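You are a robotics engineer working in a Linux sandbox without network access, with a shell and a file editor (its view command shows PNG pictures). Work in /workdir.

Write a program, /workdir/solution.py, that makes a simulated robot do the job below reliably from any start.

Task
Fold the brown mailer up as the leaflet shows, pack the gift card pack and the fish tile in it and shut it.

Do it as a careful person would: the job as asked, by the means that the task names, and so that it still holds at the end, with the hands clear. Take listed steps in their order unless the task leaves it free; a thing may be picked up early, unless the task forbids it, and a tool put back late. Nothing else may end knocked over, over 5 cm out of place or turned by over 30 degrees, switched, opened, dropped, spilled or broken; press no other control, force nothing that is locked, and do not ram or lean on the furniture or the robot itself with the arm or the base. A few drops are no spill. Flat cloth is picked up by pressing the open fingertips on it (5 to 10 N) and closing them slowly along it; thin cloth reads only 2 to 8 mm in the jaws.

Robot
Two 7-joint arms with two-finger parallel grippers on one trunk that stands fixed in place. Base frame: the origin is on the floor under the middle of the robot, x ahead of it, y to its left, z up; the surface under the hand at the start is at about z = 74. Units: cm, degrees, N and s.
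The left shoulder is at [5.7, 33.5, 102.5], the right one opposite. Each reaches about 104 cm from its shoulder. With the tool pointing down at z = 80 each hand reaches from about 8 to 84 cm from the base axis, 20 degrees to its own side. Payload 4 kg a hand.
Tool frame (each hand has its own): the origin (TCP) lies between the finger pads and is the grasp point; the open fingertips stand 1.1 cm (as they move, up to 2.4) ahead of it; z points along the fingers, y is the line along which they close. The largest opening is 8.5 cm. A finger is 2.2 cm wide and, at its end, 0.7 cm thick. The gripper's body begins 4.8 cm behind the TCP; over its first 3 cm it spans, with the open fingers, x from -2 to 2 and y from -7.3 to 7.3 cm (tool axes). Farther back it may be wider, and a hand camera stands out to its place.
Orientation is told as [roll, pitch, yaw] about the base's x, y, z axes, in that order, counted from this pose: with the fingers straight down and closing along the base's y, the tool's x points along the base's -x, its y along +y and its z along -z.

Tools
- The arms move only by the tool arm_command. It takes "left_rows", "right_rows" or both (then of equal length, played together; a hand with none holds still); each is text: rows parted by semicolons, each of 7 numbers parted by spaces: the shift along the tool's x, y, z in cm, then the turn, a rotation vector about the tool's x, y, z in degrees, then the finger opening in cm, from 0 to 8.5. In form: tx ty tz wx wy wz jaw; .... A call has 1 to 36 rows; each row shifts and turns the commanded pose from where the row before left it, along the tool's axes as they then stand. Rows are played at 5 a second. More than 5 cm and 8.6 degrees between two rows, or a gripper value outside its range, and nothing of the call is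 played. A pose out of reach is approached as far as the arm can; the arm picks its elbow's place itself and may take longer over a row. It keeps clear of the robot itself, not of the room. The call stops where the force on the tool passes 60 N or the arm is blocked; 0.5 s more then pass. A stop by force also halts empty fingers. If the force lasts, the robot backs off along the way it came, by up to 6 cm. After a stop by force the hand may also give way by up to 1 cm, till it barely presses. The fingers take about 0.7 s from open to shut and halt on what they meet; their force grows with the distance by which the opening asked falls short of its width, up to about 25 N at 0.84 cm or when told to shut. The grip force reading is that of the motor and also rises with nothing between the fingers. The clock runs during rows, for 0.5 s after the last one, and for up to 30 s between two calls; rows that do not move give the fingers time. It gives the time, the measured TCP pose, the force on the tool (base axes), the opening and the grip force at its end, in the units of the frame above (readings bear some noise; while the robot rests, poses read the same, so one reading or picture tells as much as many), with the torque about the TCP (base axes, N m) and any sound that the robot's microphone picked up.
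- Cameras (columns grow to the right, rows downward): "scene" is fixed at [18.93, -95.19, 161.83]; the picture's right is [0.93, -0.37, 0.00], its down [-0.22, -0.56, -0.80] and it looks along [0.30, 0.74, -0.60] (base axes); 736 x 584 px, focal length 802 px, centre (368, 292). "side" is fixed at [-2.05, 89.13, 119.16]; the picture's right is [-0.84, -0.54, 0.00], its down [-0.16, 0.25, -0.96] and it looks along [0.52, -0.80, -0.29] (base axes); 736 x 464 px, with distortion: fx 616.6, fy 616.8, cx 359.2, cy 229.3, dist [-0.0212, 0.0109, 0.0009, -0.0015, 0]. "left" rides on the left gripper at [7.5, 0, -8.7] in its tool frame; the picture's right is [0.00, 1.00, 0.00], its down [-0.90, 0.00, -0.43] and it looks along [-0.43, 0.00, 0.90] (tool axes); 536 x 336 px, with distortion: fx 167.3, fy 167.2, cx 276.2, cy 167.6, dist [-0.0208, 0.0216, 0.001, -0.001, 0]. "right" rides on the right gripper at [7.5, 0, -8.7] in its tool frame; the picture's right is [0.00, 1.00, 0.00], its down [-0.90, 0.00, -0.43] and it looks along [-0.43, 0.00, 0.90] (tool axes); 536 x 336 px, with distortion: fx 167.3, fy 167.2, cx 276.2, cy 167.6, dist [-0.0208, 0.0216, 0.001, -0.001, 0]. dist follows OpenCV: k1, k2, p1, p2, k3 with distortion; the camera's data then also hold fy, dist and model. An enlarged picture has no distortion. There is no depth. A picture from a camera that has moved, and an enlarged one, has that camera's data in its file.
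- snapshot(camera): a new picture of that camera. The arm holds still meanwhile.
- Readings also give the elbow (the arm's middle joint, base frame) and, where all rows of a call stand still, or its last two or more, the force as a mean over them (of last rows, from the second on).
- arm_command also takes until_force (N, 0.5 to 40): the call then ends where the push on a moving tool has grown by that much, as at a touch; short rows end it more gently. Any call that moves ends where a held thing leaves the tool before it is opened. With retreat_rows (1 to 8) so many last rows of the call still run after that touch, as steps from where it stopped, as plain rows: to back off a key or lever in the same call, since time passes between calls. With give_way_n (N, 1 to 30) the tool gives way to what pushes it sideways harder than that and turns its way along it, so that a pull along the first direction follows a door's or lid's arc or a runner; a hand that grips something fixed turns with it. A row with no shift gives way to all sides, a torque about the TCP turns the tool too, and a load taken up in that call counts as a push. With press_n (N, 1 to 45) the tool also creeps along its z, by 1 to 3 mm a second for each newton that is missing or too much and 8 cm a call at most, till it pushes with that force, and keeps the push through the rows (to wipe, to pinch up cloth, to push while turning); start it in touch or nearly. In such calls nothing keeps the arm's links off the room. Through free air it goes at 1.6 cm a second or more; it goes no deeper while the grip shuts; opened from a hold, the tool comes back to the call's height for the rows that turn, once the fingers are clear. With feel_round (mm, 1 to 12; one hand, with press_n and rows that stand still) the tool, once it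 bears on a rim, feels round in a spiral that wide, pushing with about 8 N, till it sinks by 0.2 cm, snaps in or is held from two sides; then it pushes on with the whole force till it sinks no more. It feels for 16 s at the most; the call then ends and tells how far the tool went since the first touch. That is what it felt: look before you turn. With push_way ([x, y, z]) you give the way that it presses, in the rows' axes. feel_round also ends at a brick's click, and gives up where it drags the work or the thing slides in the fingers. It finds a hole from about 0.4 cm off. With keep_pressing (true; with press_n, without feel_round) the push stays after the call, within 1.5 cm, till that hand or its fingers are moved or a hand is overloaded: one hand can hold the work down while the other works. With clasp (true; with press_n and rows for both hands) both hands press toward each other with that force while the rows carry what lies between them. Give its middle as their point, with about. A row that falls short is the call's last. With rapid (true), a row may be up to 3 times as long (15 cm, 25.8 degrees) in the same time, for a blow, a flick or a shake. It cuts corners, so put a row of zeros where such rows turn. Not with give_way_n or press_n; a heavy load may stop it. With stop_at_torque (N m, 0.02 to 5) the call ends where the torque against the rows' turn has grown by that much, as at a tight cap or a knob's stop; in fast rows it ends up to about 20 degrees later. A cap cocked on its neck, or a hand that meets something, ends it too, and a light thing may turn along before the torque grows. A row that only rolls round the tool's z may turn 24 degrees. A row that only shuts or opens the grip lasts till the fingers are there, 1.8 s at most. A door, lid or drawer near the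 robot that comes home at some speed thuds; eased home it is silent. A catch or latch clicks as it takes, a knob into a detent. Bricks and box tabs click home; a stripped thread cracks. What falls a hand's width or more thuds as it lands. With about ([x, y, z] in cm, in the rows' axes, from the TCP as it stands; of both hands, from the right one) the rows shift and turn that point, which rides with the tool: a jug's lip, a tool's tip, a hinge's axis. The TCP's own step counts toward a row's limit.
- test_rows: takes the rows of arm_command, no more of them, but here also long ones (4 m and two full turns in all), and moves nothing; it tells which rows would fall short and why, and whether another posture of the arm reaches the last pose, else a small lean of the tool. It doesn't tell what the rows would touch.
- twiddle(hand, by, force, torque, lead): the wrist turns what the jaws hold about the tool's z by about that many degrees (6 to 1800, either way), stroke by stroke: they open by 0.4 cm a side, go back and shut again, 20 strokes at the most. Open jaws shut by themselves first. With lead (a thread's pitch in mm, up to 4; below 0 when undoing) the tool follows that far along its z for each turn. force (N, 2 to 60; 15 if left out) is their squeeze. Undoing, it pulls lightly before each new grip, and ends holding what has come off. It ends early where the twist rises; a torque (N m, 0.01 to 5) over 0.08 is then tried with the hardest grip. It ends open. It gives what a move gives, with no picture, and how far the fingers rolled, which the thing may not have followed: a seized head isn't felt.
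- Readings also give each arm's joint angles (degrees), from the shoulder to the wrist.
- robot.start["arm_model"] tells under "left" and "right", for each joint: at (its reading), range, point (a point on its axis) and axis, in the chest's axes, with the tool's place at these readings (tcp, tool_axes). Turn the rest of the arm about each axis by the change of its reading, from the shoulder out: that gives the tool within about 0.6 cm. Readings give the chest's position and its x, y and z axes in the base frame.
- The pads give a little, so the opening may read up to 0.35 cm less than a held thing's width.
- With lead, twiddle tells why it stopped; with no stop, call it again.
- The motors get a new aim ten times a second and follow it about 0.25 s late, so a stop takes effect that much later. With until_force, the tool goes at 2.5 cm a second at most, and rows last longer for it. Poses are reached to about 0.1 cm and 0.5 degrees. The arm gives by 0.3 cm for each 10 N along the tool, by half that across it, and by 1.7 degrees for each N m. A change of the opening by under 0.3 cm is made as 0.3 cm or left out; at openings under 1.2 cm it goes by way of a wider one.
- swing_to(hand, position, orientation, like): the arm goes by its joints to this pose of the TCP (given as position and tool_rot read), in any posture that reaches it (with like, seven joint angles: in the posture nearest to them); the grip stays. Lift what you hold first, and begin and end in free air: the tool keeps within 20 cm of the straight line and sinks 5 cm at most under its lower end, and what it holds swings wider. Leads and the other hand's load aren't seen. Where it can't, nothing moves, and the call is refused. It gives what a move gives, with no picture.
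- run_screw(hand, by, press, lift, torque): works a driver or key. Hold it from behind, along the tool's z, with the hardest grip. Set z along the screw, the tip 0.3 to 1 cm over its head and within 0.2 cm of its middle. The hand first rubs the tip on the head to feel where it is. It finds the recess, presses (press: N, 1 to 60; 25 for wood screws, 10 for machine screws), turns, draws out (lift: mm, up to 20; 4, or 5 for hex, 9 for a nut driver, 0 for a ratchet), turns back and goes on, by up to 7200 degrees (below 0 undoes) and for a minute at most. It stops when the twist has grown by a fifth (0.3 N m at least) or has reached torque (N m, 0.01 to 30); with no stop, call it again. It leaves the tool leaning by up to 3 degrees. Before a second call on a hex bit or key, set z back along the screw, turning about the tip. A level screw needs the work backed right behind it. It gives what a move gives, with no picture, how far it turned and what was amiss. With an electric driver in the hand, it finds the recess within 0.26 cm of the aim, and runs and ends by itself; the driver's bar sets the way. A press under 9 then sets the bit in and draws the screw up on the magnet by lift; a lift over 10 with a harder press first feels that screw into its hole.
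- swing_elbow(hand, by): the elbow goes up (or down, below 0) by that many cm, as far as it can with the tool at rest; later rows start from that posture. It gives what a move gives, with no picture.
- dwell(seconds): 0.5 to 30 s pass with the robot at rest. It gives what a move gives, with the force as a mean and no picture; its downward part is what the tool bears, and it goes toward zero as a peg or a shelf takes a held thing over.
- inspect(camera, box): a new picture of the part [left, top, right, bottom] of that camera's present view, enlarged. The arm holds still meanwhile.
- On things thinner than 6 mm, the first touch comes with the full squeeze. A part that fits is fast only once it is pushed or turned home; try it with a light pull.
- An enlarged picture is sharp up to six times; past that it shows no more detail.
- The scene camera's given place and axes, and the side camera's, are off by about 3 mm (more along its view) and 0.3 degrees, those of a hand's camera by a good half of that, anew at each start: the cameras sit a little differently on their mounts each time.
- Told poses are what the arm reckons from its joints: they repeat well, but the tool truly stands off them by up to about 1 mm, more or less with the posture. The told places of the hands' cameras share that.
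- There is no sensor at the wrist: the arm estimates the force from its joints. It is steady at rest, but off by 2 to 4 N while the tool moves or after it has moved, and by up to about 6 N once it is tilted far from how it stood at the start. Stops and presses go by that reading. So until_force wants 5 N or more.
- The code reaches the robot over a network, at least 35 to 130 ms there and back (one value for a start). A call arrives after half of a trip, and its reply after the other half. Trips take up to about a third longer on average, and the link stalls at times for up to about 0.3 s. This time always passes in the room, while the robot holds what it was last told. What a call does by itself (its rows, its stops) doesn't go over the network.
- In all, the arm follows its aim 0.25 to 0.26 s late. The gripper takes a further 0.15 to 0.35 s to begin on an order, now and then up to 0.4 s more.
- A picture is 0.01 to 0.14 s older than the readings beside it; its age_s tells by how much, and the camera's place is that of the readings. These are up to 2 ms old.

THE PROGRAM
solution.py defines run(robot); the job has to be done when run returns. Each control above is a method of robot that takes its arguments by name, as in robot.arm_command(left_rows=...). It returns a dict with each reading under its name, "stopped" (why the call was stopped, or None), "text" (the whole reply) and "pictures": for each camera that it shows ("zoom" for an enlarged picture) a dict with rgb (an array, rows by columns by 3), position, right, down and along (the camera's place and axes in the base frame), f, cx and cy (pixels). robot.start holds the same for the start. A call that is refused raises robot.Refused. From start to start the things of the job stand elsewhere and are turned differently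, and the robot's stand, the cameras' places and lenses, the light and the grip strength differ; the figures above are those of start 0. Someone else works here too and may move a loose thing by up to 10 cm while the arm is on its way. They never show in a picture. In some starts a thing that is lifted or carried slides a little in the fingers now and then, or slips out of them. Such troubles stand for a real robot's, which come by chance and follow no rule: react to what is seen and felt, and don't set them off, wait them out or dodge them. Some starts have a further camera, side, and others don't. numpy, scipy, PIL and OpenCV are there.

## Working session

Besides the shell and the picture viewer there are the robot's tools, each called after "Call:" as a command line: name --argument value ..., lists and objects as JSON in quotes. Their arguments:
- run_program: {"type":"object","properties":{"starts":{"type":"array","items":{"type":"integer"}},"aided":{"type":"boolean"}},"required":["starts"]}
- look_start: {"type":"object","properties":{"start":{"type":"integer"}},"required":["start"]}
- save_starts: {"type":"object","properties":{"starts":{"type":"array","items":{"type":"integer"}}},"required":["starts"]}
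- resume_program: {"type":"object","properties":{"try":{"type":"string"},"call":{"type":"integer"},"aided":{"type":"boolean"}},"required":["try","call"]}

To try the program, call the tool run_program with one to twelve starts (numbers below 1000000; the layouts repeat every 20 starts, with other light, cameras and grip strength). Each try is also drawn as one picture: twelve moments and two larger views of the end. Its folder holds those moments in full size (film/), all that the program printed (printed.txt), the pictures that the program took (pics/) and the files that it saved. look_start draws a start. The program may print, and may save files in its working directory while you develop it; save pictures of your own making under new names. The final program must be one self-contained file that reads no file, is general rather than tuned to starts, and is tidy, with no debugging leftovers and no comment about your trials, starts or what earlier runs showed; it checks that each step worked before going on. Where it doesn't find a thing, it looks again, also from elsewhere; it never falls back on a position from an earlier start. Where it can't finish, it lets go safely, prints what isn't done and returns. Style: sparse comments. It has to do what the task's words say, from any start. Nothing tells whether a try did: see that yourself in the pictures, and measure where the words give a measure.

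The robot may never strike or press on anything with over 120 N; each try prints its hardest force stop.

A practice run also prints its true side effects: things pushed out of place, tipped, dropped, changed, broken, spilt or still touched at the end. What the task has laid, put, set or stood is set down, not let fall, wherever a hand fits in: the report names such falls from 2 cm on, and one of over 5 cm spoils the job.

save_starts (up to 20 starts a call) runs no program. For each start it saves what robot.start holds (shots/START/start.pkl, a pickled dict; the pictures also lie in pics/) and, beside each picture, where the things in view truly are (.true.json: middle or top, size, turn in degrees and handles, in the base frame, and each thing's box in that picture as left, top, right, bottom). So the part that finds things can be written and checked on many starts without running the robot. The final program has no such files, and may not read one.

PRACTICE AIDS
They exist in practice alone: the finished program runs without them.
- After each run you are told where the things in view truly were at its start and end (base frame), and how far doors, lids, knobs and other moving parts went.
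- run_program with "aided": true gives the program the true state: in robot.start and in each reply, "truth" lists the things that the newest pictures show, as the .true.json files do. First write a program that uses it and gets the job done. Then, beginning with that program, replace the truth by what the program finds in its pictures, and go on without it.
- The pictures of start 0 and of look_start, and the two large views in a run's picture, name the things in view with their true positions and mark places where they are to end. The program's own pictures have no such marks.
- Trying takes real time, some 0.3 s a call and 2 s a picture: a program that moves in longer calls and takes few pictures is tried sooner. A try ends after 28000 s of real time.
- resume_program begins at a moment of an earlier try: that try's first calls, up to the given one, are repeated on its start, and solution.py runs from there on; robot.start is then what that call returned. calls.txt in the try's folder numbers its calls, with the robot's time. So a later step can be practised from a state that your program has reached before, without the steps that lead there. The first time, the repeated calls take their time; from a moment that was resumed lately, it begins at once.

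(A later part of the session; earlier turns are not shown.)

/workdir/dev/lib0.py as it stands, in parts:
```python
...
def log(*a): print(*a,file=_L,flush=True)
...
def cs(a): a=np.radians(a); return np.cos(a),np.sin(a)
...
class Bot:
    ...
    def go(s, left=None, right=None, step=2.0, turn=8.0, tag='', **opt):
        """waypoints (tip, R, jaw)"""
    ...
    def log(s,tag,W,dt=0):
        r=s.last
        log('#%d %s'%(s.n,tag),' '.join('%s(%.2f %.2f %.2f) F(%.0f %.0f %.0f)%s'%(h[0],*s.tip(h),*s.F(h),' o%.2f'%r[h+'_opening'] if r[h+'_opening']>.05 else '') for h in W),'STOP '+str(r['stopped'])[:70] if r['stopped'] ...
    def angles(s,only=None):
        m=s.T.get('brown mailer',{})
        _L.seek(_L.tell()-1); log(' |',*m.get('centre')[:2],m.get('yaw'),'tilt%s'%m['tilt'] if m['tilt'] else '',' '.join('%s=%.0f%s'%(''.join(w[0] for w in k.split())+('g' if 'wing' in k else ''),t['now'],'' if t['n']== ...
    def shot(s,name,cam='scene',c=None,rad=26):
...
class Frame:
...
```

View /tmp/a.png

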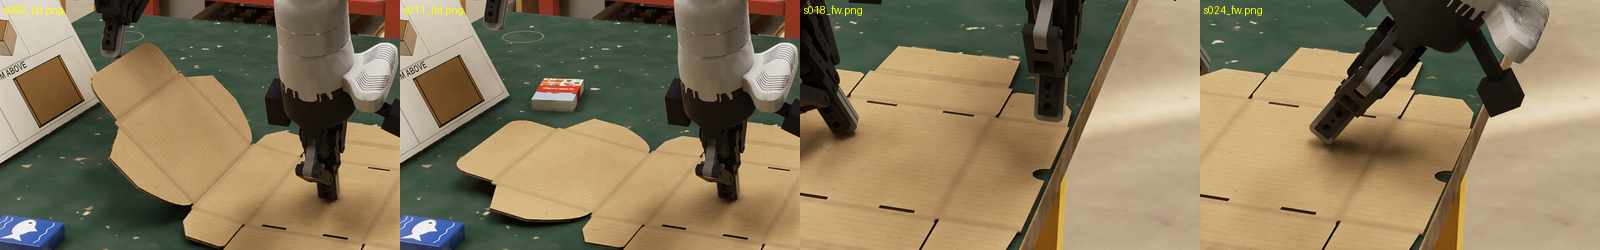

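```bash
cd /workdir; ls; ls runs dev; cat dev/lib0.py; cat dev/e3.py; cat dev/last.sh dev/mont.py
```

```text
dev
pics
runs
shots
solution.py
start0
dev:
e1.py
e2.py
e3.py
geom.py
last.sh
lib0.py
mont.py
over.py
rect.py

runs:
002_start6
003_start19
004_start19
005_start19
006_start19
007_start19
008_start19
009_start19
010_start19
011_start19
import numpy as np, time, pickle, cv2
from PIL import Image
from scipy.spatial.transform import Rotation as Rot
np.set_printoptions(precision=2, suppress=True, linewidth=200)
_L=open('log.txt','w')
def log(*a): print(*a,file=_L,flush=True)
R0 = np.diag([-1.0, 1.0, -1.0])
def rpy(r, p, y):
    return Rot.from_euler('xyz', [r, p, y], degrees=True).as_matrix() @ R0
def rv(v): return Rot.from_rotvec(np.radians(v)).as_matrix()
def A(*v): return np.array(v, float)
def ahead(jaw):
    y = 3.7 - (8.5 - jaw) / 2
    return 1.1 + np.sqrt(5.75 ** 2 - y * y) - 4.4
def proj(p,P):
    d=np.asarray(P,float)-np.array(p['position']); x=d@np.array(p['right']); y=d@np.array(p['down']); z=d@np.array(p['along'])
    x=x/z;y=y/z
    if 'dist' in p:
        k1,k2,p1,p2,k3=p['dist']; r2=x*x+y*y; f=1+k1*r2+k2*r2*r2+k3*r2**3
        x,y=x*f+2*p1*x*y+p2*(r2+2*x*x), y*f+p1*(r2+2*y*y)+2*p2*x*y
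    return np.stack([p['f']*x+p['cx'], p.get('fy',p['f'])*y+p['cy']],-1)
class Stop(Exception): pass
def cs(a): a=np.radians(a); return np.cos(a),np.sin(a)
def run(robot):
    b=Bot(robot)
    try: main(b)
    except Stop as e:
        log('ABORT',e,b.last['left_joint angles'],b.last['right_joint angles']); b.shot('abort',cam='side'); b.shot('abort')
class Bot:
    def __init__(s, robot):
        s.r = robot; s.last = robot.start; s.cmd = {}; s.n=0; s.T={}
        s.cams=dict(robot.start.get('pictures',{}))
        for h in ('left', 'right'):
            s.sync(h); s.cmd[h][2] = float(np.clip(s.last[h + '_opening'],0,8.5))
            if s.cmd[h][2]<0.3: s.cmd[h][2]=0
        s.truth(robot.start)
    def truth(s,r):
        for t in r.get('truth',[]): s.T[t['name'].replace('brown mailer ','')]=dict(t,n=s.n)
    def pose(s, h): return np.array(s.last[h + '_position']), rpy(*s.last[h + '_tool_rot'])
    def sync(s, h):
        j = s.cmd[h][2] if h in s.cmd else 8.5
        s.cmd[h] = [*s.pose(h), j]
    def tip(s,h):
        p,R=s.pose(h); return p+R[:,2]*ahead(min(8.5,max(0,s.last[h+'_opening'])))
    def F(s,h): return np.array(s.last[h+'_wrist_force'])
    def go(s, left=None, right=None, step=2.0, turn=8.0, tag='', **opt):
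        """waypoints (tip, R, jaw)"""
        W = {h: w for h, w in (('left', left), ('right', right)) if w is not None}
        for h in W:
            if isinstance(W[h], tuple): W[h] = [W[h]]
        n = max(len(w) for w in W.values())
        cur = {h: list(s.cmd[h]) for h in W}; rows = {h: [] for h in W}
        for i in range(n):
            tg = {}; k = 1
            for h in W:
                t, R, j = W[h][min(i, len(W[h]) - 1)]
                p0, Ra, j0 = cur[h]
                R = Ra if R is None else R; j = j0 if j is None else j
                t0 = p0 + Ra[:, 2] * ahead(j0)
                t = t0 if t is None else np.asarray(t,float)
                w = Rot.from_matrix(Ra.T @ R).as_rotvec()
                tg[h] = (t0, t, Ra, w, j0, j)
                k = max(k, int(np.ceil(np.linalg.norm(t - t0) / step - 1e-6)), int(np.ceil(np.degrees(np.linalg.norm(w)) / turn - 1e-6)))
            for h in W:
                t0, t, Ra, w, j0, j = tg[h]
                for m in range(1, k + 1):
                    f = m / k; R = Ra @ Rot.from_rotvec(w * f).as_matrix(); jj = j0 + (j - j0) * f
                    p = t0 + (t - t0) * f - R[:, 2] * ahead(jj)
                    pp, Rp, _ = cur[h]
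                    rows[h].append((np.r_[Rp.T @ (p - pp), Rot.from_matrix(Rp.T @ R).as_rotvec(degrees=True), jj], [p, R, jj]))
                    cur[h] = [p, R, jj]
        N = len(next(iter(rows.values())))
        for a in range(0, N, 36):
            kw = {h + '_rows': ';'.join(' '.join('%.4f' % x for x in r[0]) for r in rows[h][a:a + 36]) for h in W}
            t0=time.time()
            r = s.r.arm_command(**kw, **opt); s.last = r; s.n+=1; s.truth(r)
            for h in W:
                s.cmd[h] = rows[h][a:a + 36][-1][1]
                if r['stopped'] or 'press_n' in opt or (h+' hand out of reach') in r['text']: s.sync(h)
            s.log(tag,W,time.time()-t0)
            if 'out of reach' in r['text']: raise Stop('short')
            if r['stopped'] and 'until_force' not in opt: raise Stop('stopped')
            if r['stopped']: break
        return r
    def log(s,tag,W,dt=0):
        r=s.last
        log('#%d %s'%(s.n,tag),' '.join('%s(%.2f %.2f %.2f) F(%.0f %.0f %.0f)%s'%(h[0],*s.tip(h),*s.F(h),' o%.2f'%r[h+'_opening'] if r[h+'_opening']>.05 else '') for h in W),'STOP '+str(r['stopped'])[:70] if r['stopped'] else '', [l[:200] for l in r['text'].split('\n') if not l.startswith(('time_s','left_','right_','chest','left joints','right joints','stopped'))] or '', *['ERR%s %.2f'%(h[0],e) for h in ('left','right') for e in [np.linalg.norm(s.pose(h)[0]-s.cmd[h][0])] if e>1])
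    def angles(s,only=None):
        m=s.T.get('brown mailer',{})
        _L.seek(_L.tell()-1); log(' |',*m.get('centre')[:2],m.get('yaw'),'tilt%s'%m['tilt'] if m['tilt'] else '',' '.join('%s=%.0f%s'%(''.join(w[0] for w in k.split())+('g' if 'wing' in k else ''),t['now'],'' if t['n']==s.n else '?') for k,t in sorted(s.T.items()) if 'now' in t and abs(t['now'])>=0.5))
    def shot(s,name,cam='scene',c=None,rad=26):
        if c is None: r=s.r.snapshot(camera=cam); p=r['pictures'][cam]
        else:
            if cam not in s.cams: s.cams[cam]=s.r.snapshot(camera=cam)['pictures'][cam]; s.n+=1
            p=s.cams[cam]; x,y=proj(p,c); d=p['f']*rad/np.linalg.norm(np.array(c)-p['position'])
            H,Wd=p['rgb'].shape[:2]
            r=s.r.inspect(camera=cam,box=[int(max(0,x-d)),int(max(0,y-d*H/Wd)),int(min(Wd,x+d)),int(min(H,y+d*H/Wd))]); p=r['pictures']['zoom']
        s.n+=1; s.truth(r)
        Image.fromarray(p['rgb']).save('s%03d_%s.png'%(s.n,name)); return p
class Frame:
    def __init__(s,b=None,c=None,yaw=None):
        if b is not None:
            m=b.T['brown mailer']; c=m['centre']; yaw=m['yaw']
            if 'left inner wall' in b.T and 'right outer wall' in b.T and b.T['left outer wall']['n']==b.T['right outer wall']['n']==m['n']:
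                d=A(*b.T['right outer wall']['pivot'])-A(*b.T['left outer wall']['pivot']); yaw=np.degrees(np.arctan2(d[1],d[0]))
        s.c=A(c[0],c[1],73.97); s.yaw=yaw; s.R=rv([0,0,yaw]); s.Q=rv([0,0,yaw+90])
    def __call__(s,u,v,z): return s.c+s.R@A(u,v,z)
    def o(s,r,p,y): return s.Q@rpy(r,p,y)
def cs(a): a=np.radians(a); return np.cos(a),np.sin(a)
def main(b):
    f=Frame(b); D=f.o(25,0,0); L=f.o(-20,0,0)
    b.go(left=(f(0,0,2),L,0),right=(f(0,31.6,6),D,0),step=3)
    b.go(left=(f(0,0,-.4),L,0),right=(f(0,31.6,1),D,0),step=1)
    b.go(right=(f(0,31.6,0),D,0),step=.4)
    b.go(right=(f(0,30.7-.3,0),D,0),step=.2); b.angles()
    for a0,a1 in ((0,4),(4,12),(12,24),(24,36)):
        W=[]
        for a in np.arange(a0+1,a1+.1,1):
            c,s=cs(a); r=23.45-.3-.02*a
            W.append((f(0,6.15+r*c+1.1,r*s+.1),D,0))
        b.go(right=W,tag='lift%d'%a1); b.angles()
    b.shot('lid',cam='side',c=f(0,15,6),rad=22)
    b.go(right=(b.tip('right')+A(2,0,3),D,0),step=.5); b.angles()
    b.shot('lid',cam='side',c=f(0,15,6),rad=22)
    log('FRONT')
    f=Frame(b); D=f.o(0,0,0); L=f.o(-20,25,0); u=2.5
    b.go(left=[(f(0,0,2),None,0),(f(u,4,2),L,0),(f(u,4,-.1),L,0)],right=[(f(25,20,20),D,0),(f(25,-14,10),D,0),(f(u,-14.2,4),D,0)],step=3)
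    b.go(right=(f(u,-14.2,-.1),D,0),step=.5)
    b.go(right=(f(u,-13.3+.35,-.1),D,0),step=.2); b.angles()
    for a0,a1 in ((0,9),(9,21),(21,42)):
        W=[]
        for a in np.arange(a0+3,a1+.1,3):
            c,s=cs(a); r=6.05-.35
            W.append((f(u,-6.15-r*c-1.1,r*s),D,0))
        b.go(right=W,tag='lift%d'%a1); b.angles()
    b.shot('fw',cam='side',c=f(0,-8,3),rad=15)
    R=f.o(0,-35,0)
    b.go(right=[(f(u,-15,5),D,0),(f(u,-14.5,1),R,0)],step=1); b.angles()
    def at(th,r=4.7,off=1.2):
        c,s=cs(th); return f(u,-6.15-r*c-off*s,max(.8,.15+r*s-off*c))
    b.go(right=[(at(t),R,0) for t in range(10,141,10)],step=1); b.angles()
    b.go(left=(f(-5,6,8),L,0))
    b.go(right=[(at(t),R,0) for t in range(150,181,10)],step=1); b.angles()
    b.go(right=(at(180,off=.8),R,0),step=1); b.angles()
    b.shot('fw',cam='side',c=f(0,-8,3),rad=15)
    b.go(right=[(at(t),R,0) for t in range(170,60,-10)],step=1); b.angles()
    b.go(left=[(f(0,4,2),L,0),(f(0,4,-.1),L,0)])
    b.go(right=[(f(u,-10,8),D,0),(f(u,-4,8),D,0)])
    for low in (60,30,0):
        b.go(right=[(at(t,off=-1.3),D,0) for t in range(100,low-1,-10)],step=1,tag='rev%d'%low); b.angles()
        b.go(right=[(at(t,off=-1.3),D,0) for t in range(low,101,10)],step=1); b.angles()
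d=$(ls -d /workdir/runs/* | sort -t/ -k4 -n | tail -${1:-1} | head -1); echo $d; cat $d/log.txt; cat $d/printed.txt
import sys,glob,os
from PIL import Image, ImageDraw
# usage: mont.py run pattern cols width
run=sys.argv[1] if len(sys.argv)>1 else '-1'
runs=sorted(glob.glob('/workdir/runs/*'),key=lambda s:int(os.path.basename(s).split('_')[0]))
d=runs[int(run)] if run.startswith('-') else [r for r in runs if int(os.path.basename(r).split('_')[0])==int(run)][0]
pats=(sys.argv[2] if len(sys.argv)>2 else 's*.png').split(',')
fs=[f for p in pats for f in sorted(glob.glob(d+'/'+p))]
cols=int(sys.argv[3]) if len(sys.argv)>3 else 3
w=int(sys.argv[4]) if len(sys.argv)>4 else 560
ims=[Image.open(f).convert('RGB') for f in fs]
ims=[i.resize((w,int(i.height*w/i.width)),Image.LANCZOS) for i in ims]
rows=[ims[i:i+cols] for i in range(0,len(ims),cols)]
W=Image.new('RGB',(w*min(cols,len(ims)),sum(max(i.height for i in r) for r in rows))); y=0;k=0
for r in rows:
    for j,i in enumerate(r):
        ImageDraw.Draw(i).text((4,4),os.path.basename(fs[k]),fill=(255,255,0)); k+=1
        W.paste(i,(j*w,y))
    y+=max(i.height for i in r)
W.save('/tmp/a.png'); print(d,len(fs),W.size)
```

View /workdir/start0/pics/000_scene.png

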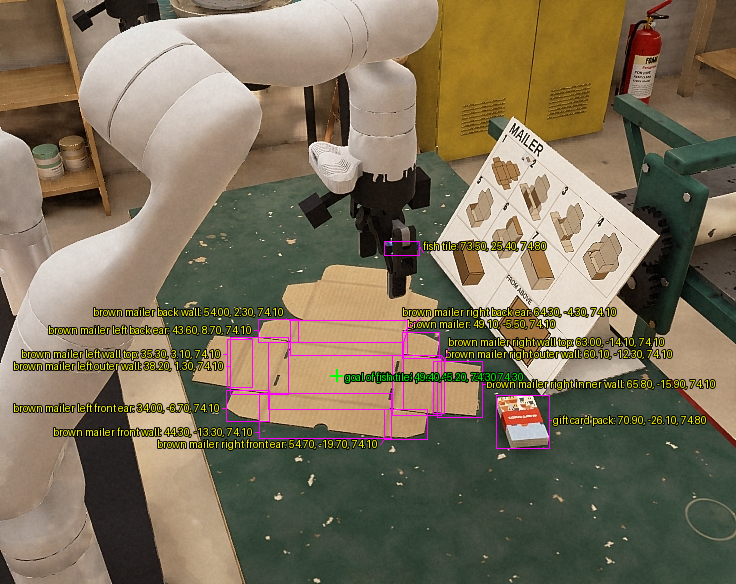

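```bash
cd /workdir; sh dev/last.sh; ls runs/002_start6 runs/002_start6/pics pics; cat dev/geom.py; cat shots/19/pics/*scene*.true.json | python3 -c "
import json,sys
d=json.load(sys.stdin)
for t in (d if isinstance(d,list) else d.get('things',d)): print(t)
"
```

```text
/workdir/runs/011_start19
#1  l(42.55 3.69 75.96) F(1 -0 -0) r(74.09 3.59 79.98) F(-0 -0 1)  
#2  l(42.63 3.72 74.30) F(-1 4 16) r(74.14 3.52 75.03) F(1 -0 2)  
#3  r(74.24 3.54 74.14) F(-1 1 4)  
#4  r(73.41 3.48 74.15) F(7 2 3)   | 42.6 3.6 -90.0  
#5 lift4 r(73.28 3.37 75.66) F(6 -0 1)   | 42.6 3.6 -90.0  bw=2 l=2
#6 lift12 r(72.77 3.31 78.95) F(8 1 2)   | 42.6 3.6 -91.0  bw=6 l=8 tf=2
#7 lift24 r(71.06 3.30 83.52) F(7 0 2)   | 42.6 3.6 -91.0  bw=10 l=17 tf=6
#8 lift36 r(68.28 3.34 87.31) F(5 -1 2)   | 42.6 3.6 -91.0  bw=9 l=33 tf=6
#10  r(70.29 3.32 90.38) F(0 0 1)   | 42.6 3.6 -91.0  l=8 tf=0
FRONT
#12  l(46.64 1.04 74.70) F(-2 3 16) r(28.43 1.28 78.01) F(-1 1 2)  
#13  r(28.46 1.25 73.86) F(-0 0 3)  
#14  r(29.33 1.22 73.92) F(-7 1 3)   | 42.8 3.5 -90.0  l=8 tf=0?
#15 lift9 r(29.40 1.16 74.73) F(-5 0 0)   | 42.8 3.5 -90.0 tilt1 bw=1 fw=4 l=8 tf=0?
#16 lift21 r(29.57 1.15 75.92) F(-8 0 0)   | 42.9 3.5 -90.0 tilt4 bw=4 fw=5 l=8 row=0 tf=0?
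#17 lift42 r(31.22 1.23 77.84) F(0 1 1)   ERRl 1.00 | 43.1 3.5 -90.0  l=9 tf=0?
#19  r(28.14 1.27 75.11) F(-1 2 4)   | 43.1 3.5 -90.0  l=9 tf=0?
#20  r(39.31 1.15 78.13) F(-1 1 3)   | 43.1 3.5 -90.0  l=9 tf=0?
#21  l(48.63 8.58 82.08) F(2 -1 -0)  
#22  r(41.23 1.10 75.38) F(-1 1 3)   | 42.9 3.8 -91.0  l=9 tf=0?
#23  r(41.22 1.11 74.99) F(-1 0 4)   | 42.9 3.8 -91.0  l=9 tf=0?
#25  r(33.81 1.20 78.23) F(-0 2 2)   | 42.9 3.8 -91.0  l=9 tf=0?
#26  l(46.57 3.60 74.71) F(-2 4 15)  
#27  r(38.66 1.11 82.03) F(-1 0 2)  
#28 rev60 r(35.29 1.22 78.90) F(1 1 2)   | 42.9 3.7 -91.0  l=9 tf=0?
#29  r(38.65 1.12 78.64) F(-1 0 2)   | 42.9 3.7 -91.0  l=9 tf=0?
#30 rev30 r(33.08 1.20 77.66) F(1 0 3)   | 42.9 3.7 -91.0  l=9 tf=0?
#31  r(38.63 1.12 78.61) F(-1 1 1)   | 42.9 3.7 -91.0  l=9 tf=0?
#32 rev0 r(31.76 1.23 75.51) F(0 1 4)   | 42.9 3.7 -91.0  l=9 tf=0?
#33  r(38.66 1.10 78.62) F(-1 1 2)   | 42.9 3.7 -91.0  l=9 tf=0?
pics:

runs/002_start6:
blank.png
calls.txt
film
film.png
leaf.png
leaf1.png
leaf2.png
leaf3.png
leaf4.png
pics
printed.txt
solution.py

runs/002_start6/pics:
000_left.json
000_left.png
000_right.json
000_right.png
000_scene.json
000_scene.png
000_side.json
000_side.png
001_zoom.json
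001_zoom.png
002_zoom.json
002_zoom.png
003_zoom.json
003_zoom.png
004_zoom.json
004_zoom.png
005_zoom.json
005_zoom.png
006_zoom.json
006_zoom.png
import json,pickle,collections
import numpy as np
acc=collections.defaultdict(lambda: collections.defaultdict(list))
for i in range(20):
    T={}
    for n in ['scene','right','left','side']:
        d=json.load(open(f'shots/{i}/pics/000_{n}.true.json'))
        for t in d['things']: T[t['name']]=t
    m=T['brown mailer']; a=np.radians(m['yaw']); R=np.array([[np.cos(a),-np.sin(a),0],[np.sin(a),np.cos(a),0],[0,0,1]]); c=np.array(m['centre'])
    if 'mailer leaflet' in T: print(i,T['mailer leaflet'])
    for k,t in T.items():
        if not k.startswith('brown'): continue
        for f in ['centre','pivot','top']:
            if f in t: acc[k][f].append(R.T@(np.array(t[f])-c))
        if 'handles' in t: acc[k]['h'].append(R.T@(np.array(t['handles'][0])-c))
        if 'axis' in t: acc[k]['axis'].append(R.T@np.array(t['axis']))
for k in sorted(acc): print(k,{f:(np.round(np.mean(v,0),2).tolist(),len(v)) for f,v in acc[k].items()})
{'name': 'brown mailer', 'centre': [42.6, 3.7, 74.1], 'size': [19.6, 12.3, 0.3], 'yaw': -90.0, 'tilt': 0, 'foot_top_z': [74.0, 74.3], 'box': [252, 343, 375, 466]}
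{'name': 'gift card pack', 'centre': [72.9, -19.5, 74.8], 'size': [5.5, 8.8, 1.6], 'yaw': 13.0, 'tilt': 0, 'foot_top_z': [74.0, 75.6], 'box': [516, 362, 579, 417]}
{'name': 'brown mailer inside', 'top': [43.0, 3.7, 74.3], 'size': [15.2, 9.6], 'yaw': -90.0}
{'name': 'fish tile', 'centre': [68.4, 24.0, 74.8], 'size': [5.4, 6.8, 1.6], 'yaw': 93.0, 'tilt': 0, 'foot_top_z': [74.0, 75.6], 'box': [336, 231, 381, 270]}
{'name': 'brown mailer right back ear', 'centre': [51.7, -8.6, 74.1], 'handles': [[51.2, -10.8, 74.1]], 'moves': 'turns', 'axis': [-1.0, 0.0, 0.0], 'pivot': [51.9, -5.9, 74.1], 'now': 0.0, 'shut_open': [90.0, 0.0]}
{'name': 'brown mailer right inner wall', 'centre': [42.5, -16.0, 74.1], 'handles': [[42.5, -18.2, 74.1]], 'moves': 'turns', 'axis': [-1.0, 0.0, 0.0], 'pivot': [42.6, -13.0, 74.1], 'now': 0.0, 'shut_open': [90.0, 0.0], 'box': [354, 467, 428, 514]}
{'name': 'brown mailer right wall top', 'centre': [42.6, -12.6, 74.1], 'moves': 'turns', 'axis': [-1.0, 0.0, 0.0], 'pivot': [42.6, -12.3, 74.1], 'now': 0.0, 'shut_open': [90.0, 0.0], 'box': [352, 465, 390, 495]}
{'name': 'brown mailer left inner wall', 'centre': [42.7, 23.3, 74.1], 'handles': [[42.7, 25.5, 74.1]], 'moves': 'turns', 'axis': [1.0, 0.0, 0.0], 'pivot': [42.7, 20.3, 74.1], 'now': 0.0, 'shut_open': [90.0, 0.0], 'box': [214, 300, 286, 355]}
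{'name': 'brown mailer left back ear', 'centre': [51.8, 15.8, 74.1], 'handles': [[51.4, 18.1, 74.1]], 'moves': 'turns', 'axis': [1.0, 0.0, 0.0], 'pivot': [52.0, 13.1, 74.1], 'now': 0.0, 'shut_open': [90.0, 0.0], 'box': [295, 311, 338, 343]}
{'name': 'brown mailer left wall top', 'centre': [42.7, 19.9, 74.1], 'moves': 'turns', 'axis': [1.0, 0.0, 0.0], 'pivot': [42.7, 19.6, 74.1], 'now': 0.0, 'shut_open': [90.0, 0.0], 'box': [231, 319, 289, 357]}
{'name': 'brown mailer right outer wall', 'centre': [42.6, -9.2, 74.1], 'moves': 'turns', 'axis': [-1.0, 0.0, 0.0], 'pivot': [42.6, -6.2, 74.1], 'now': 0.0, 'shut_open': [90.0, 0.0], 'box': [326, 431, 386, 495]}
{'name': 'brown mailer left outer wall', 'centre': [42.7, 16.6, 74.1], 'moves': 'turns', 'axis': [1.0, 0.0, 0.0], 'pivot': [42.7, 13.5, 74.1], 'now': 0.0, 'shut_open': [90.0, 0.0], 'box': [232, 320, 311, 382]}
{'name': 'brown mailer right lid wing', 'centre': [61.0, -7.4, 74.1], 'handles': [[62.2, -9.5, 74.1]], 'moves': 'turns', 'axis': [-1.0, 0.0, 0.0], 'pivot': [60.7, -5.1, 74.1], 'now': 0.0, 'shut_open': [90.0, 0.0]}
{'name': 'brown mailer left lid wing', 'centre': [61.1, 14.5, 74.1], 'handles': [[62.4, 16.7, 74.1]], 'moves': 'turns', 'axis': [1.0, 0.0, 0.0], 'pivot': [60.8, 12.3, 74.1], 'now': 0.0, 'shut_open': [90.0, 0.0], 'box': [340, 284, 391, 327]}
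{'name': 'brown mailer left front ear', 'centre': [33.6, 15.9, 74.1], 'handles': [[34.0, 18.1, 74.1]], 'moves': 'turns', 'axis': [1.0, 0.0, 0.0], 'pivot': [33.4, 13.2, 74.1], 'now': -0.0, 'shut_open': [90.0, 0.0], 'box': [213, 363, 252, 403]}
{'name': 'brown mailer back wall', 'centre': [51.9, 3.6, 74.1], 'moves': 'turns', 'axis': [0.0, -1.0, 0.0], 'pivot': [48.8, 3.6, 74.1], 'now': -0.0, 'shut_open': [90.0, 0.0], 'box': [312, 326, 388, 409]}
```

```bash
cd /workdir; python3 dev/mont.py 2 'leaf*.png,blank.png' 3 600
```

```text
/workdir/runs/002_start6 6 (1800, 952)
```

View /tmp/a.png

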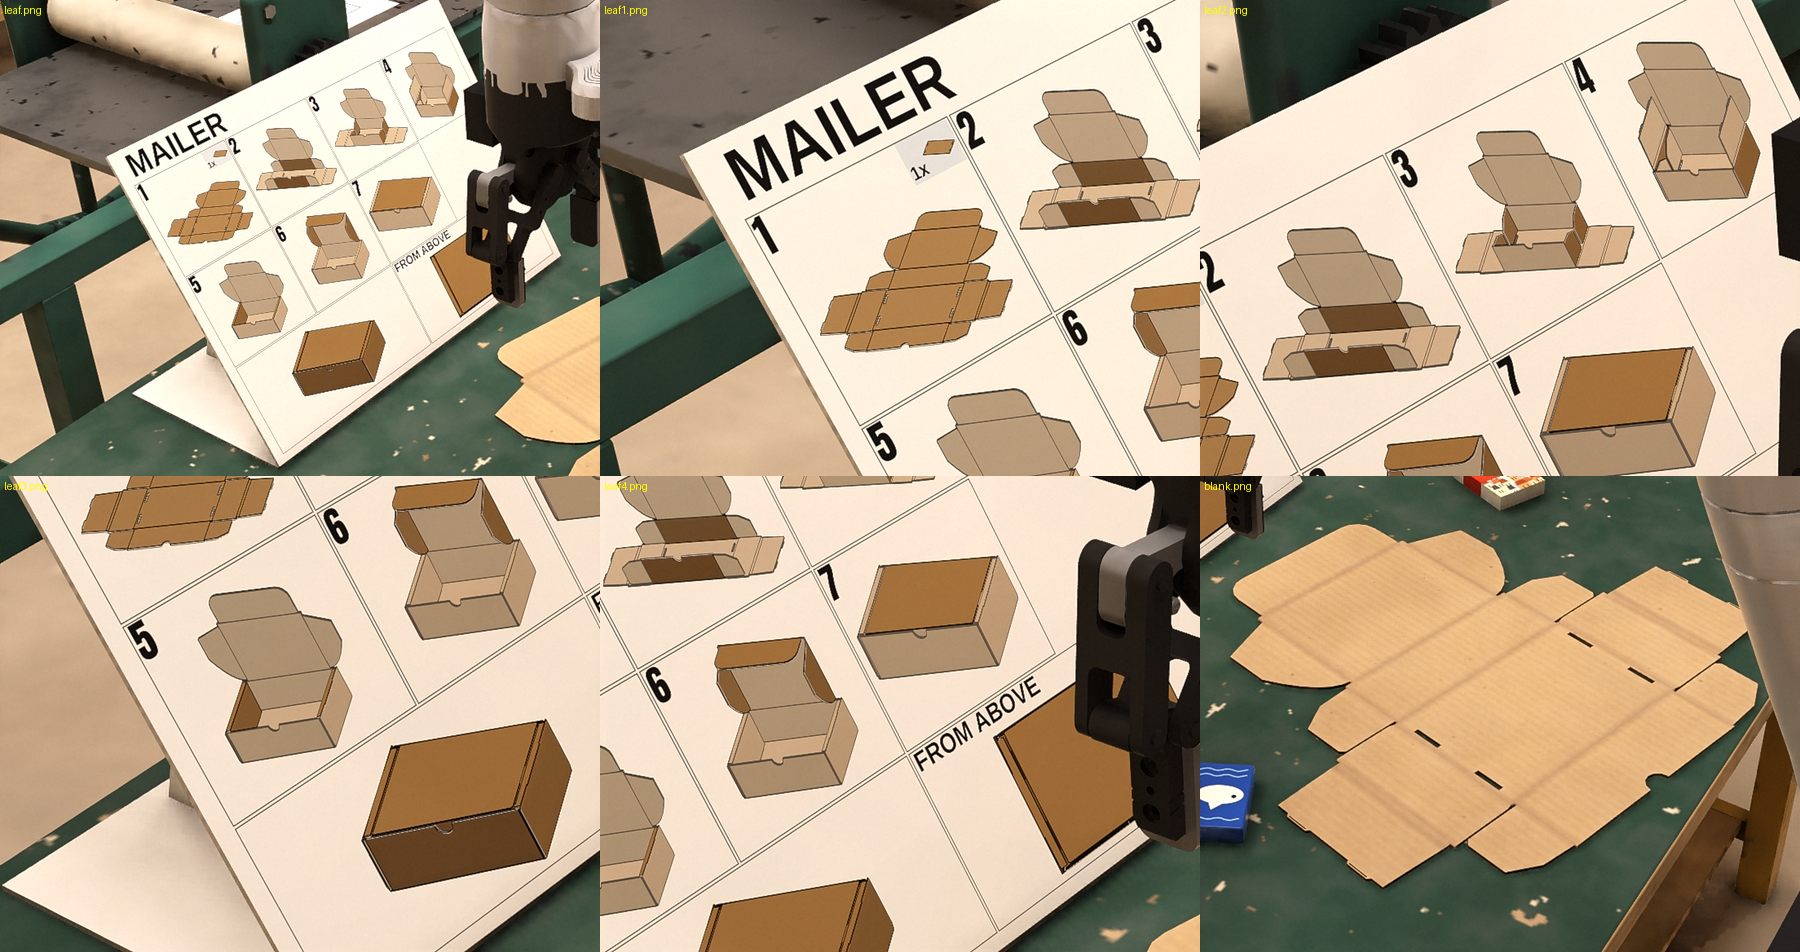

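```bash
cd /workdir; cat >> dev/lib0.py <<'EOF'
def unit(v): v=np.asarray(v,float); return v/np.linalg.norm(v)
def axes(z,y):
    z=unit(z); y=np.asarray(y,float); y=unit(y-z*(y@z)); return np.column_stack([np.cross(y,z),y,z])
def pad(P,R,jaw,toward):
    """waypoint that puts the inner tip edge of the finger on side `toward` at P"""
    s=np.sign(R[:,1]@toward); return (P-s*jaw/2*R[:,1],R,jaw)
EOF
cat > dev/e4.py <<'EOF'
def main(b):
    f=Frame(b); U,V,Z=f.R.T
    def lean(du,dv,y): return axes(-(Z+U*np.tan(np.radians(du))+V*np.tan(np.radians(dv))),y)
    L=lean(-45,15,-U); u=2.5; J=4
    def D(a): return lean(0,-a,V)
    log(np.degrees(np.arctan2(D(0)[0,1],D(0)[1,1])))
    b.go(left=[(f(0,2,8),L,0),(f(0,2,1.5),L,0)],right=[(f(18,-13,14),D(12),J),pad(f(u,-13,3),D(12),J,-V)],step=3)
    b.go(left=(f(0,2,-.3),L,0),right=pad(f(u,-13,-.05),D(12),J,-V),step=.5)
    b.go(right=pad(f(u,-12.2+.4,-.05),D(12),J,-V),step=.2); b.angles()
    def at(th,r,off=.15):
        c,s=cs(th); return f(u,-6.15-r*c-off*s,.15+r*s-off*c)
    for a0,a1 in ((0,9),(9,21),(21,42),(42,60)):
        b.go(right=[pad(at(a,5.65,.15+.008*a),D(12+a*.2),J,-V) for a in np.arange(a0+3,a1+.1,3)],tag='lift%d'%a1); b.angles()
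    b.shot('fw',cam='side',c=f(0,-6,5),rad=18); b.shot('fw',c=f(0,-6,5),rad=18)
    b.go(right=[pad(at(a,4.6),D(25),J,-V) for a in (65,75,85,95)],step=1); b.angles()
    b.go(left=[(f(0,2,1.5),L,0),(f(-6,3,1.5),L,0),(f(-6,3,-.3),L,0)],step=1); b.angles()
    b.go(right=[pad(at(a,4.6),D(15),J,-V) for a in range(100,141,10)],step=1); b.angles()
    b.go(right=[pad(at(a,4.6),D(15),J,-V) for a in range(150,171,10)],step=1); b.angles()
    b.go(right=[pad(at(a,4.6),D(15),J,-V) for a in (175,180)],step=1); b.angles()
    b.shot('fw',cam='side',c=f(0,-6,5),rad=18)
    b.go(right=[pad(at(a,4.6),D(15),J,-V) for a in range(170,79,-10)]+[pad(at(75,8),D(15),J,-V)],step=1); b.angles()
    b.go(right=[(f(u,-3,9),D(-10),0),(f(u,-4,4),D(-10),0)],step=2)
    for low in (60,30,5):
        b.go(right=[(at(t,4.6,-.6),D(-10),0) for t in range(100,low-1,-5)],step=1,tag='rev%d'%low); b.angles()
        b.go(right=[(at(t,4.6,-.6),D(-10),0) for t in range(low,111,10)],step=1); b.angles()
EOF
cat dev/lib0.py dev/e4.py > solution.py
```

```text
(no output)
```

Call:
run_program --starts '[19]' --aided true

```text
start 19: the program ran to its end; ended at 47 s after 23 calls; force stops 0; side effects: mailer is still touched; picture: runs/012_start19/film.png
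truly, at the start (base frame, cm): brown mailer middle [42.6, 3.7, 74.1], turned -90.0 degrees; gift card pack middle [72.9, -19.5, 74.8], turned 13.0 degrees; brown mailer inside top [43.0, 3.7, 74.3], turned -90.0 degrees; fish tile middle [68.4, 24.0, 74.8], turned 93.0 degrees; brown mailer right back ear middle [51.7, -8.6, 74.1], turned to 0.0 degrees (shut 90.0, open 0.0); brown mailer right inner wall middle [42.5, -16.0, 74.1], turned to 0.0 degrees (shut 90.0, open 0.0); brown mailer right wall top middle [42.6, -12.6, 74.1], turned to 0.0 degrees (shut 90.0, open 0.0); brown mailer left inner wall middle [42.7, 23.3, 74.1], turned to 0.0 degrees (shut 90.0, open 0.0); brown mailer left back ear middle [51.8, 15.8, 74.1], turned to 0.0 degrees (shut 90.0, open 0.0); brown mailer left wall top middle [42.7, 19.9, 74.1], turned to 0.0 degrees (shut 90.0, open 0.0); brown mailer right outer wall middle [42.6, -9.2, 74.1], turned to 0.0 degrees (shut 90.0, open 0.0); brown mailer left outer wall middle [42.7, 16.6, 74.1], turned to 0.0 degrees (shut 90.0, open 0.0); brown mailer right lid wing middle [61.0, -7.4, 74.1], turned to 0.0 degrees (shut 90.0, open 0.0); brown mailer left lid wing middle [61.1, 14.5, 74.1], turned to 0.0 degrees (shut 90.0, open 0.0); brown mailer left front ear middle [33.6, 15.9, 74.1], turned to -0.0 degrees (shut 90.0, open 0.0); brown mailer back wall middle [51.9, 3.6, 74.1], turned to -0.0 degrees (shut 90.0, open 0.0)
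truly, at the end (base frame, cm): brown mailer middle [42.8, 3.6, 74.1], turned -90.0 degrees; gift card pack middle [72.9, -19.5, 74.8], turned 13.0 degrees; brown mailer inside top [43.2, 3.6, 74.3], turned -90.0 degrees; fish tile middle [68.4, 24.0, 74.8], turned 93.0 degrees; brown mailer left outer wall middle [42.8, 16.5, 74.2], turned to 0.0 degrees (shut 90.0, open 0.0); brown mailer left back ear middle [51.8, 15.8, 74.2], turned to 0.0 degrees (shut 90.0, open 0.0); brown mailer front wall middle [33.6, 3.6, 74.2], turned to 0.0 degrees (shut 90.0, open 0.0); brown mailer left wall top middle [42.8, 19.9, 74.2], turned to -0.0 degrees (shut 90.0, open 0.0); brown mailer back wall middle [52.0, 3.6, 74.2], turned to 0.1 degrees (shut 90.0, open 0.0); brown mailer left inner wall middle [42.8, 23.2, 74.2], turned to -0.0 degrees (shut 90.0, open 0.0); brown mailer right front ear middle [33.7, -8.6, 74.2], turned to 0.0 degrees (shut 90.0, open 0.0); brown mailer right outer wall middle [42.7, -9.3, 74.2], turned to 0.0 degrees (shut 90.0, open 0.0); brown mailer left front ear middle [33.7, 15.8, 74.2], turned to 0.0 degrees (shut 90.0, open 0.0); brown mailer left lid wing middle [61.1, 14.5, 74.2], turned to -0.0 degrees (shut 90.0, open 0.0); brown mailer right wall top middle [42.7, -12.7, 74.2], turned to -0.0 degrees (shut 90.0, open 0.0); brown mailer lid middle [61.0, 3.5, 74.2], turned to -0.1 degrees (shut 90.0, open 0.0)
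truly, parts that move: brown mailer right back ear turns from 90 (shut) to 0 (open) degrees: 0 at the start, 0 to 0 on the way, 0 at the end; brown mailer right inner wall turns from 90 (shut) to 0 (open) degrees: 0 at the start, 0 to 0 on the way, 0 at the end; brown mailer right wall top turns from 90 (shut) to 0 (open) degrees: 0 at the start, 0 to 0 on the way, -0 at the end; brown mailer left inner wall turns from 90 (shut) to 0 (open) degrees: 0 at the start, 0 to 0 on the way, -0 at the end; brown mailer left back ear turns from 90 (shut) to 0 (open) degrees: 0 at the start, 0 to 0 on the way, 0 at the end; brown mailer left wall top turns from 90 (shut) to 0 (open) degrees: 0 at the start, 0 to 0 on the way, -0 at the end; brown mailer right outer wall turns from 90 (shut) to 0 (open) degrees: 0 at the start, 0 to 0.1 on the way, 0 at the end; brown mailer left outer wall turns from 90 (shut) to 0 (open) degrees: 0 at the start, 0 to 0 on the way, 0 at the end
```

```bash
cd /workdir; sh dev/last.sh
```

```text
/workdir/runs/012_start19
90.29083902235057
#1  l(44.59 3.68 75.48) F(2 -1 0) r(31.50 1.23 77.34) F(-0 -1 2) o3.99  
#2  l(44.59 3.70 74.73) F(-1 3 22) r(31.53 1.17 74.36) F(0 2 3) o3.99   ERRl 1.05
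#3  r(32.41 1.22 74.29) F(-6 -0 4) o4.09   ERRl 1.05 | 42.6 3.7 -90.0  
#4 lift9 r(32.52 1.12 75.13) F(-4 -0 -1) o4.03   ERRl 1.05 | 42.7 3.6 -90.0  fw=7
#5 lift21 r(33.02 1.20 76.40) F(1 1 1) o3.99   ERRl 1.05 | 42.7 3.6 -90.0  
#6 lift42 r(33.82 1.23 78.28) F(-1 1 2) o3.99   ERRl 1.05 | 42.7 3.6 -90.0  
#7 lift60 r(34.94 1.18 79.52) F(-2 0 2) o3.99   ERRl 1.05 | 42.7 3.6 -90.0  
#10  r(38.55 1.15 79.58) F(-1 2 2) o3.99   ERRl 1.05 | 42.7 3.6 -90.0  
#11  l(45.58 9.67 74.70) F(-2 2 22)   ERRl 1.02 | 42.7 3.6 -90.0  
#12  r(41.83 1.13 77.64) F(-1 1 2) o3.99   ERRl 1.02 | 42.7 3.6 -90.0  
#13  r(42.83 1.15 75.51) F(0 1 2) o3.99   ERRl 1.02 | 42.7 3.6 -90.0  
#14  r(43.02 1.15 74.90) F(0 -0 4) o3.99   ERRl 1.02 | 42.7 3.6 -90.0  
#16  r(36.20 1.18 82.31) F(-0 1 1) o3.99   ERRl 1.02 | 42.7 3.6 -90.0  
#17  r(38.58 1.19 77.98) F(0 0 3)   ERRl 1.02
#18 rev60 r(34.67 1.19 78.36) F(2 0 3)   ERRl 1.02 | 42.7 3.6 -90.0  
#19  r(38.71 1.17 78.27) F(-1 0 2)   ERRl 1.02 | 42.7 3.6 -90.0  
#20 rev30 r(32.81 1.19 76.95) F(1 0 2)   ERRl 1.02 | 42.7 3.6 -90.0  
#21  r(38.66 1.17 78.22) F(-0 0 2)   ERRl 1.02 | 42.7 3.6 -90.0  
#22 rev5 r(31.98 1.25 75.07) F(0 -0 3)   ERRl 1.02 | 42.8 3.6 -90.0  
#23  r(38.31 1.14 78.38) F(1 1 3)   ERRl 1.02 | 42.8 3.6 -90.0  
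```

```bash
cd /workdir; python3 - <<'EOF'
s=open('dev/e4.py').read()
s=s.replace("J=4","J=5").replace("D(12)","D(7)").replace("-12.2+.4","-12.2+.9").replace("at(a,5.65,.15+.008*a),D(12+a*.2)","at(a,5.15-.003*a,.15),D(7+a*.3)").replace("pad(f(u,-13,-.05)","pad(f(u,-13,-.15)").replace("+.9,-.05","+.9,-.1")
s=s.replace("    b.shot('fw',cam='side',c=f(0,-6,5),rad=18); b.shot('fw',c=f(0,-6,5),rad=18)\n","    b.shot('fw',cam='side',c=f(0,-6,5),rad=18); b.shot('fw',c=f(0,-6,5),rad=18)\n    if b.T['front wall']['now']<20: return\n")
open('dev/e4.py','w').write(s)
EOF
cat dev/lib0.py dev/e4.py > solution.py
```

```text
(no output)
```

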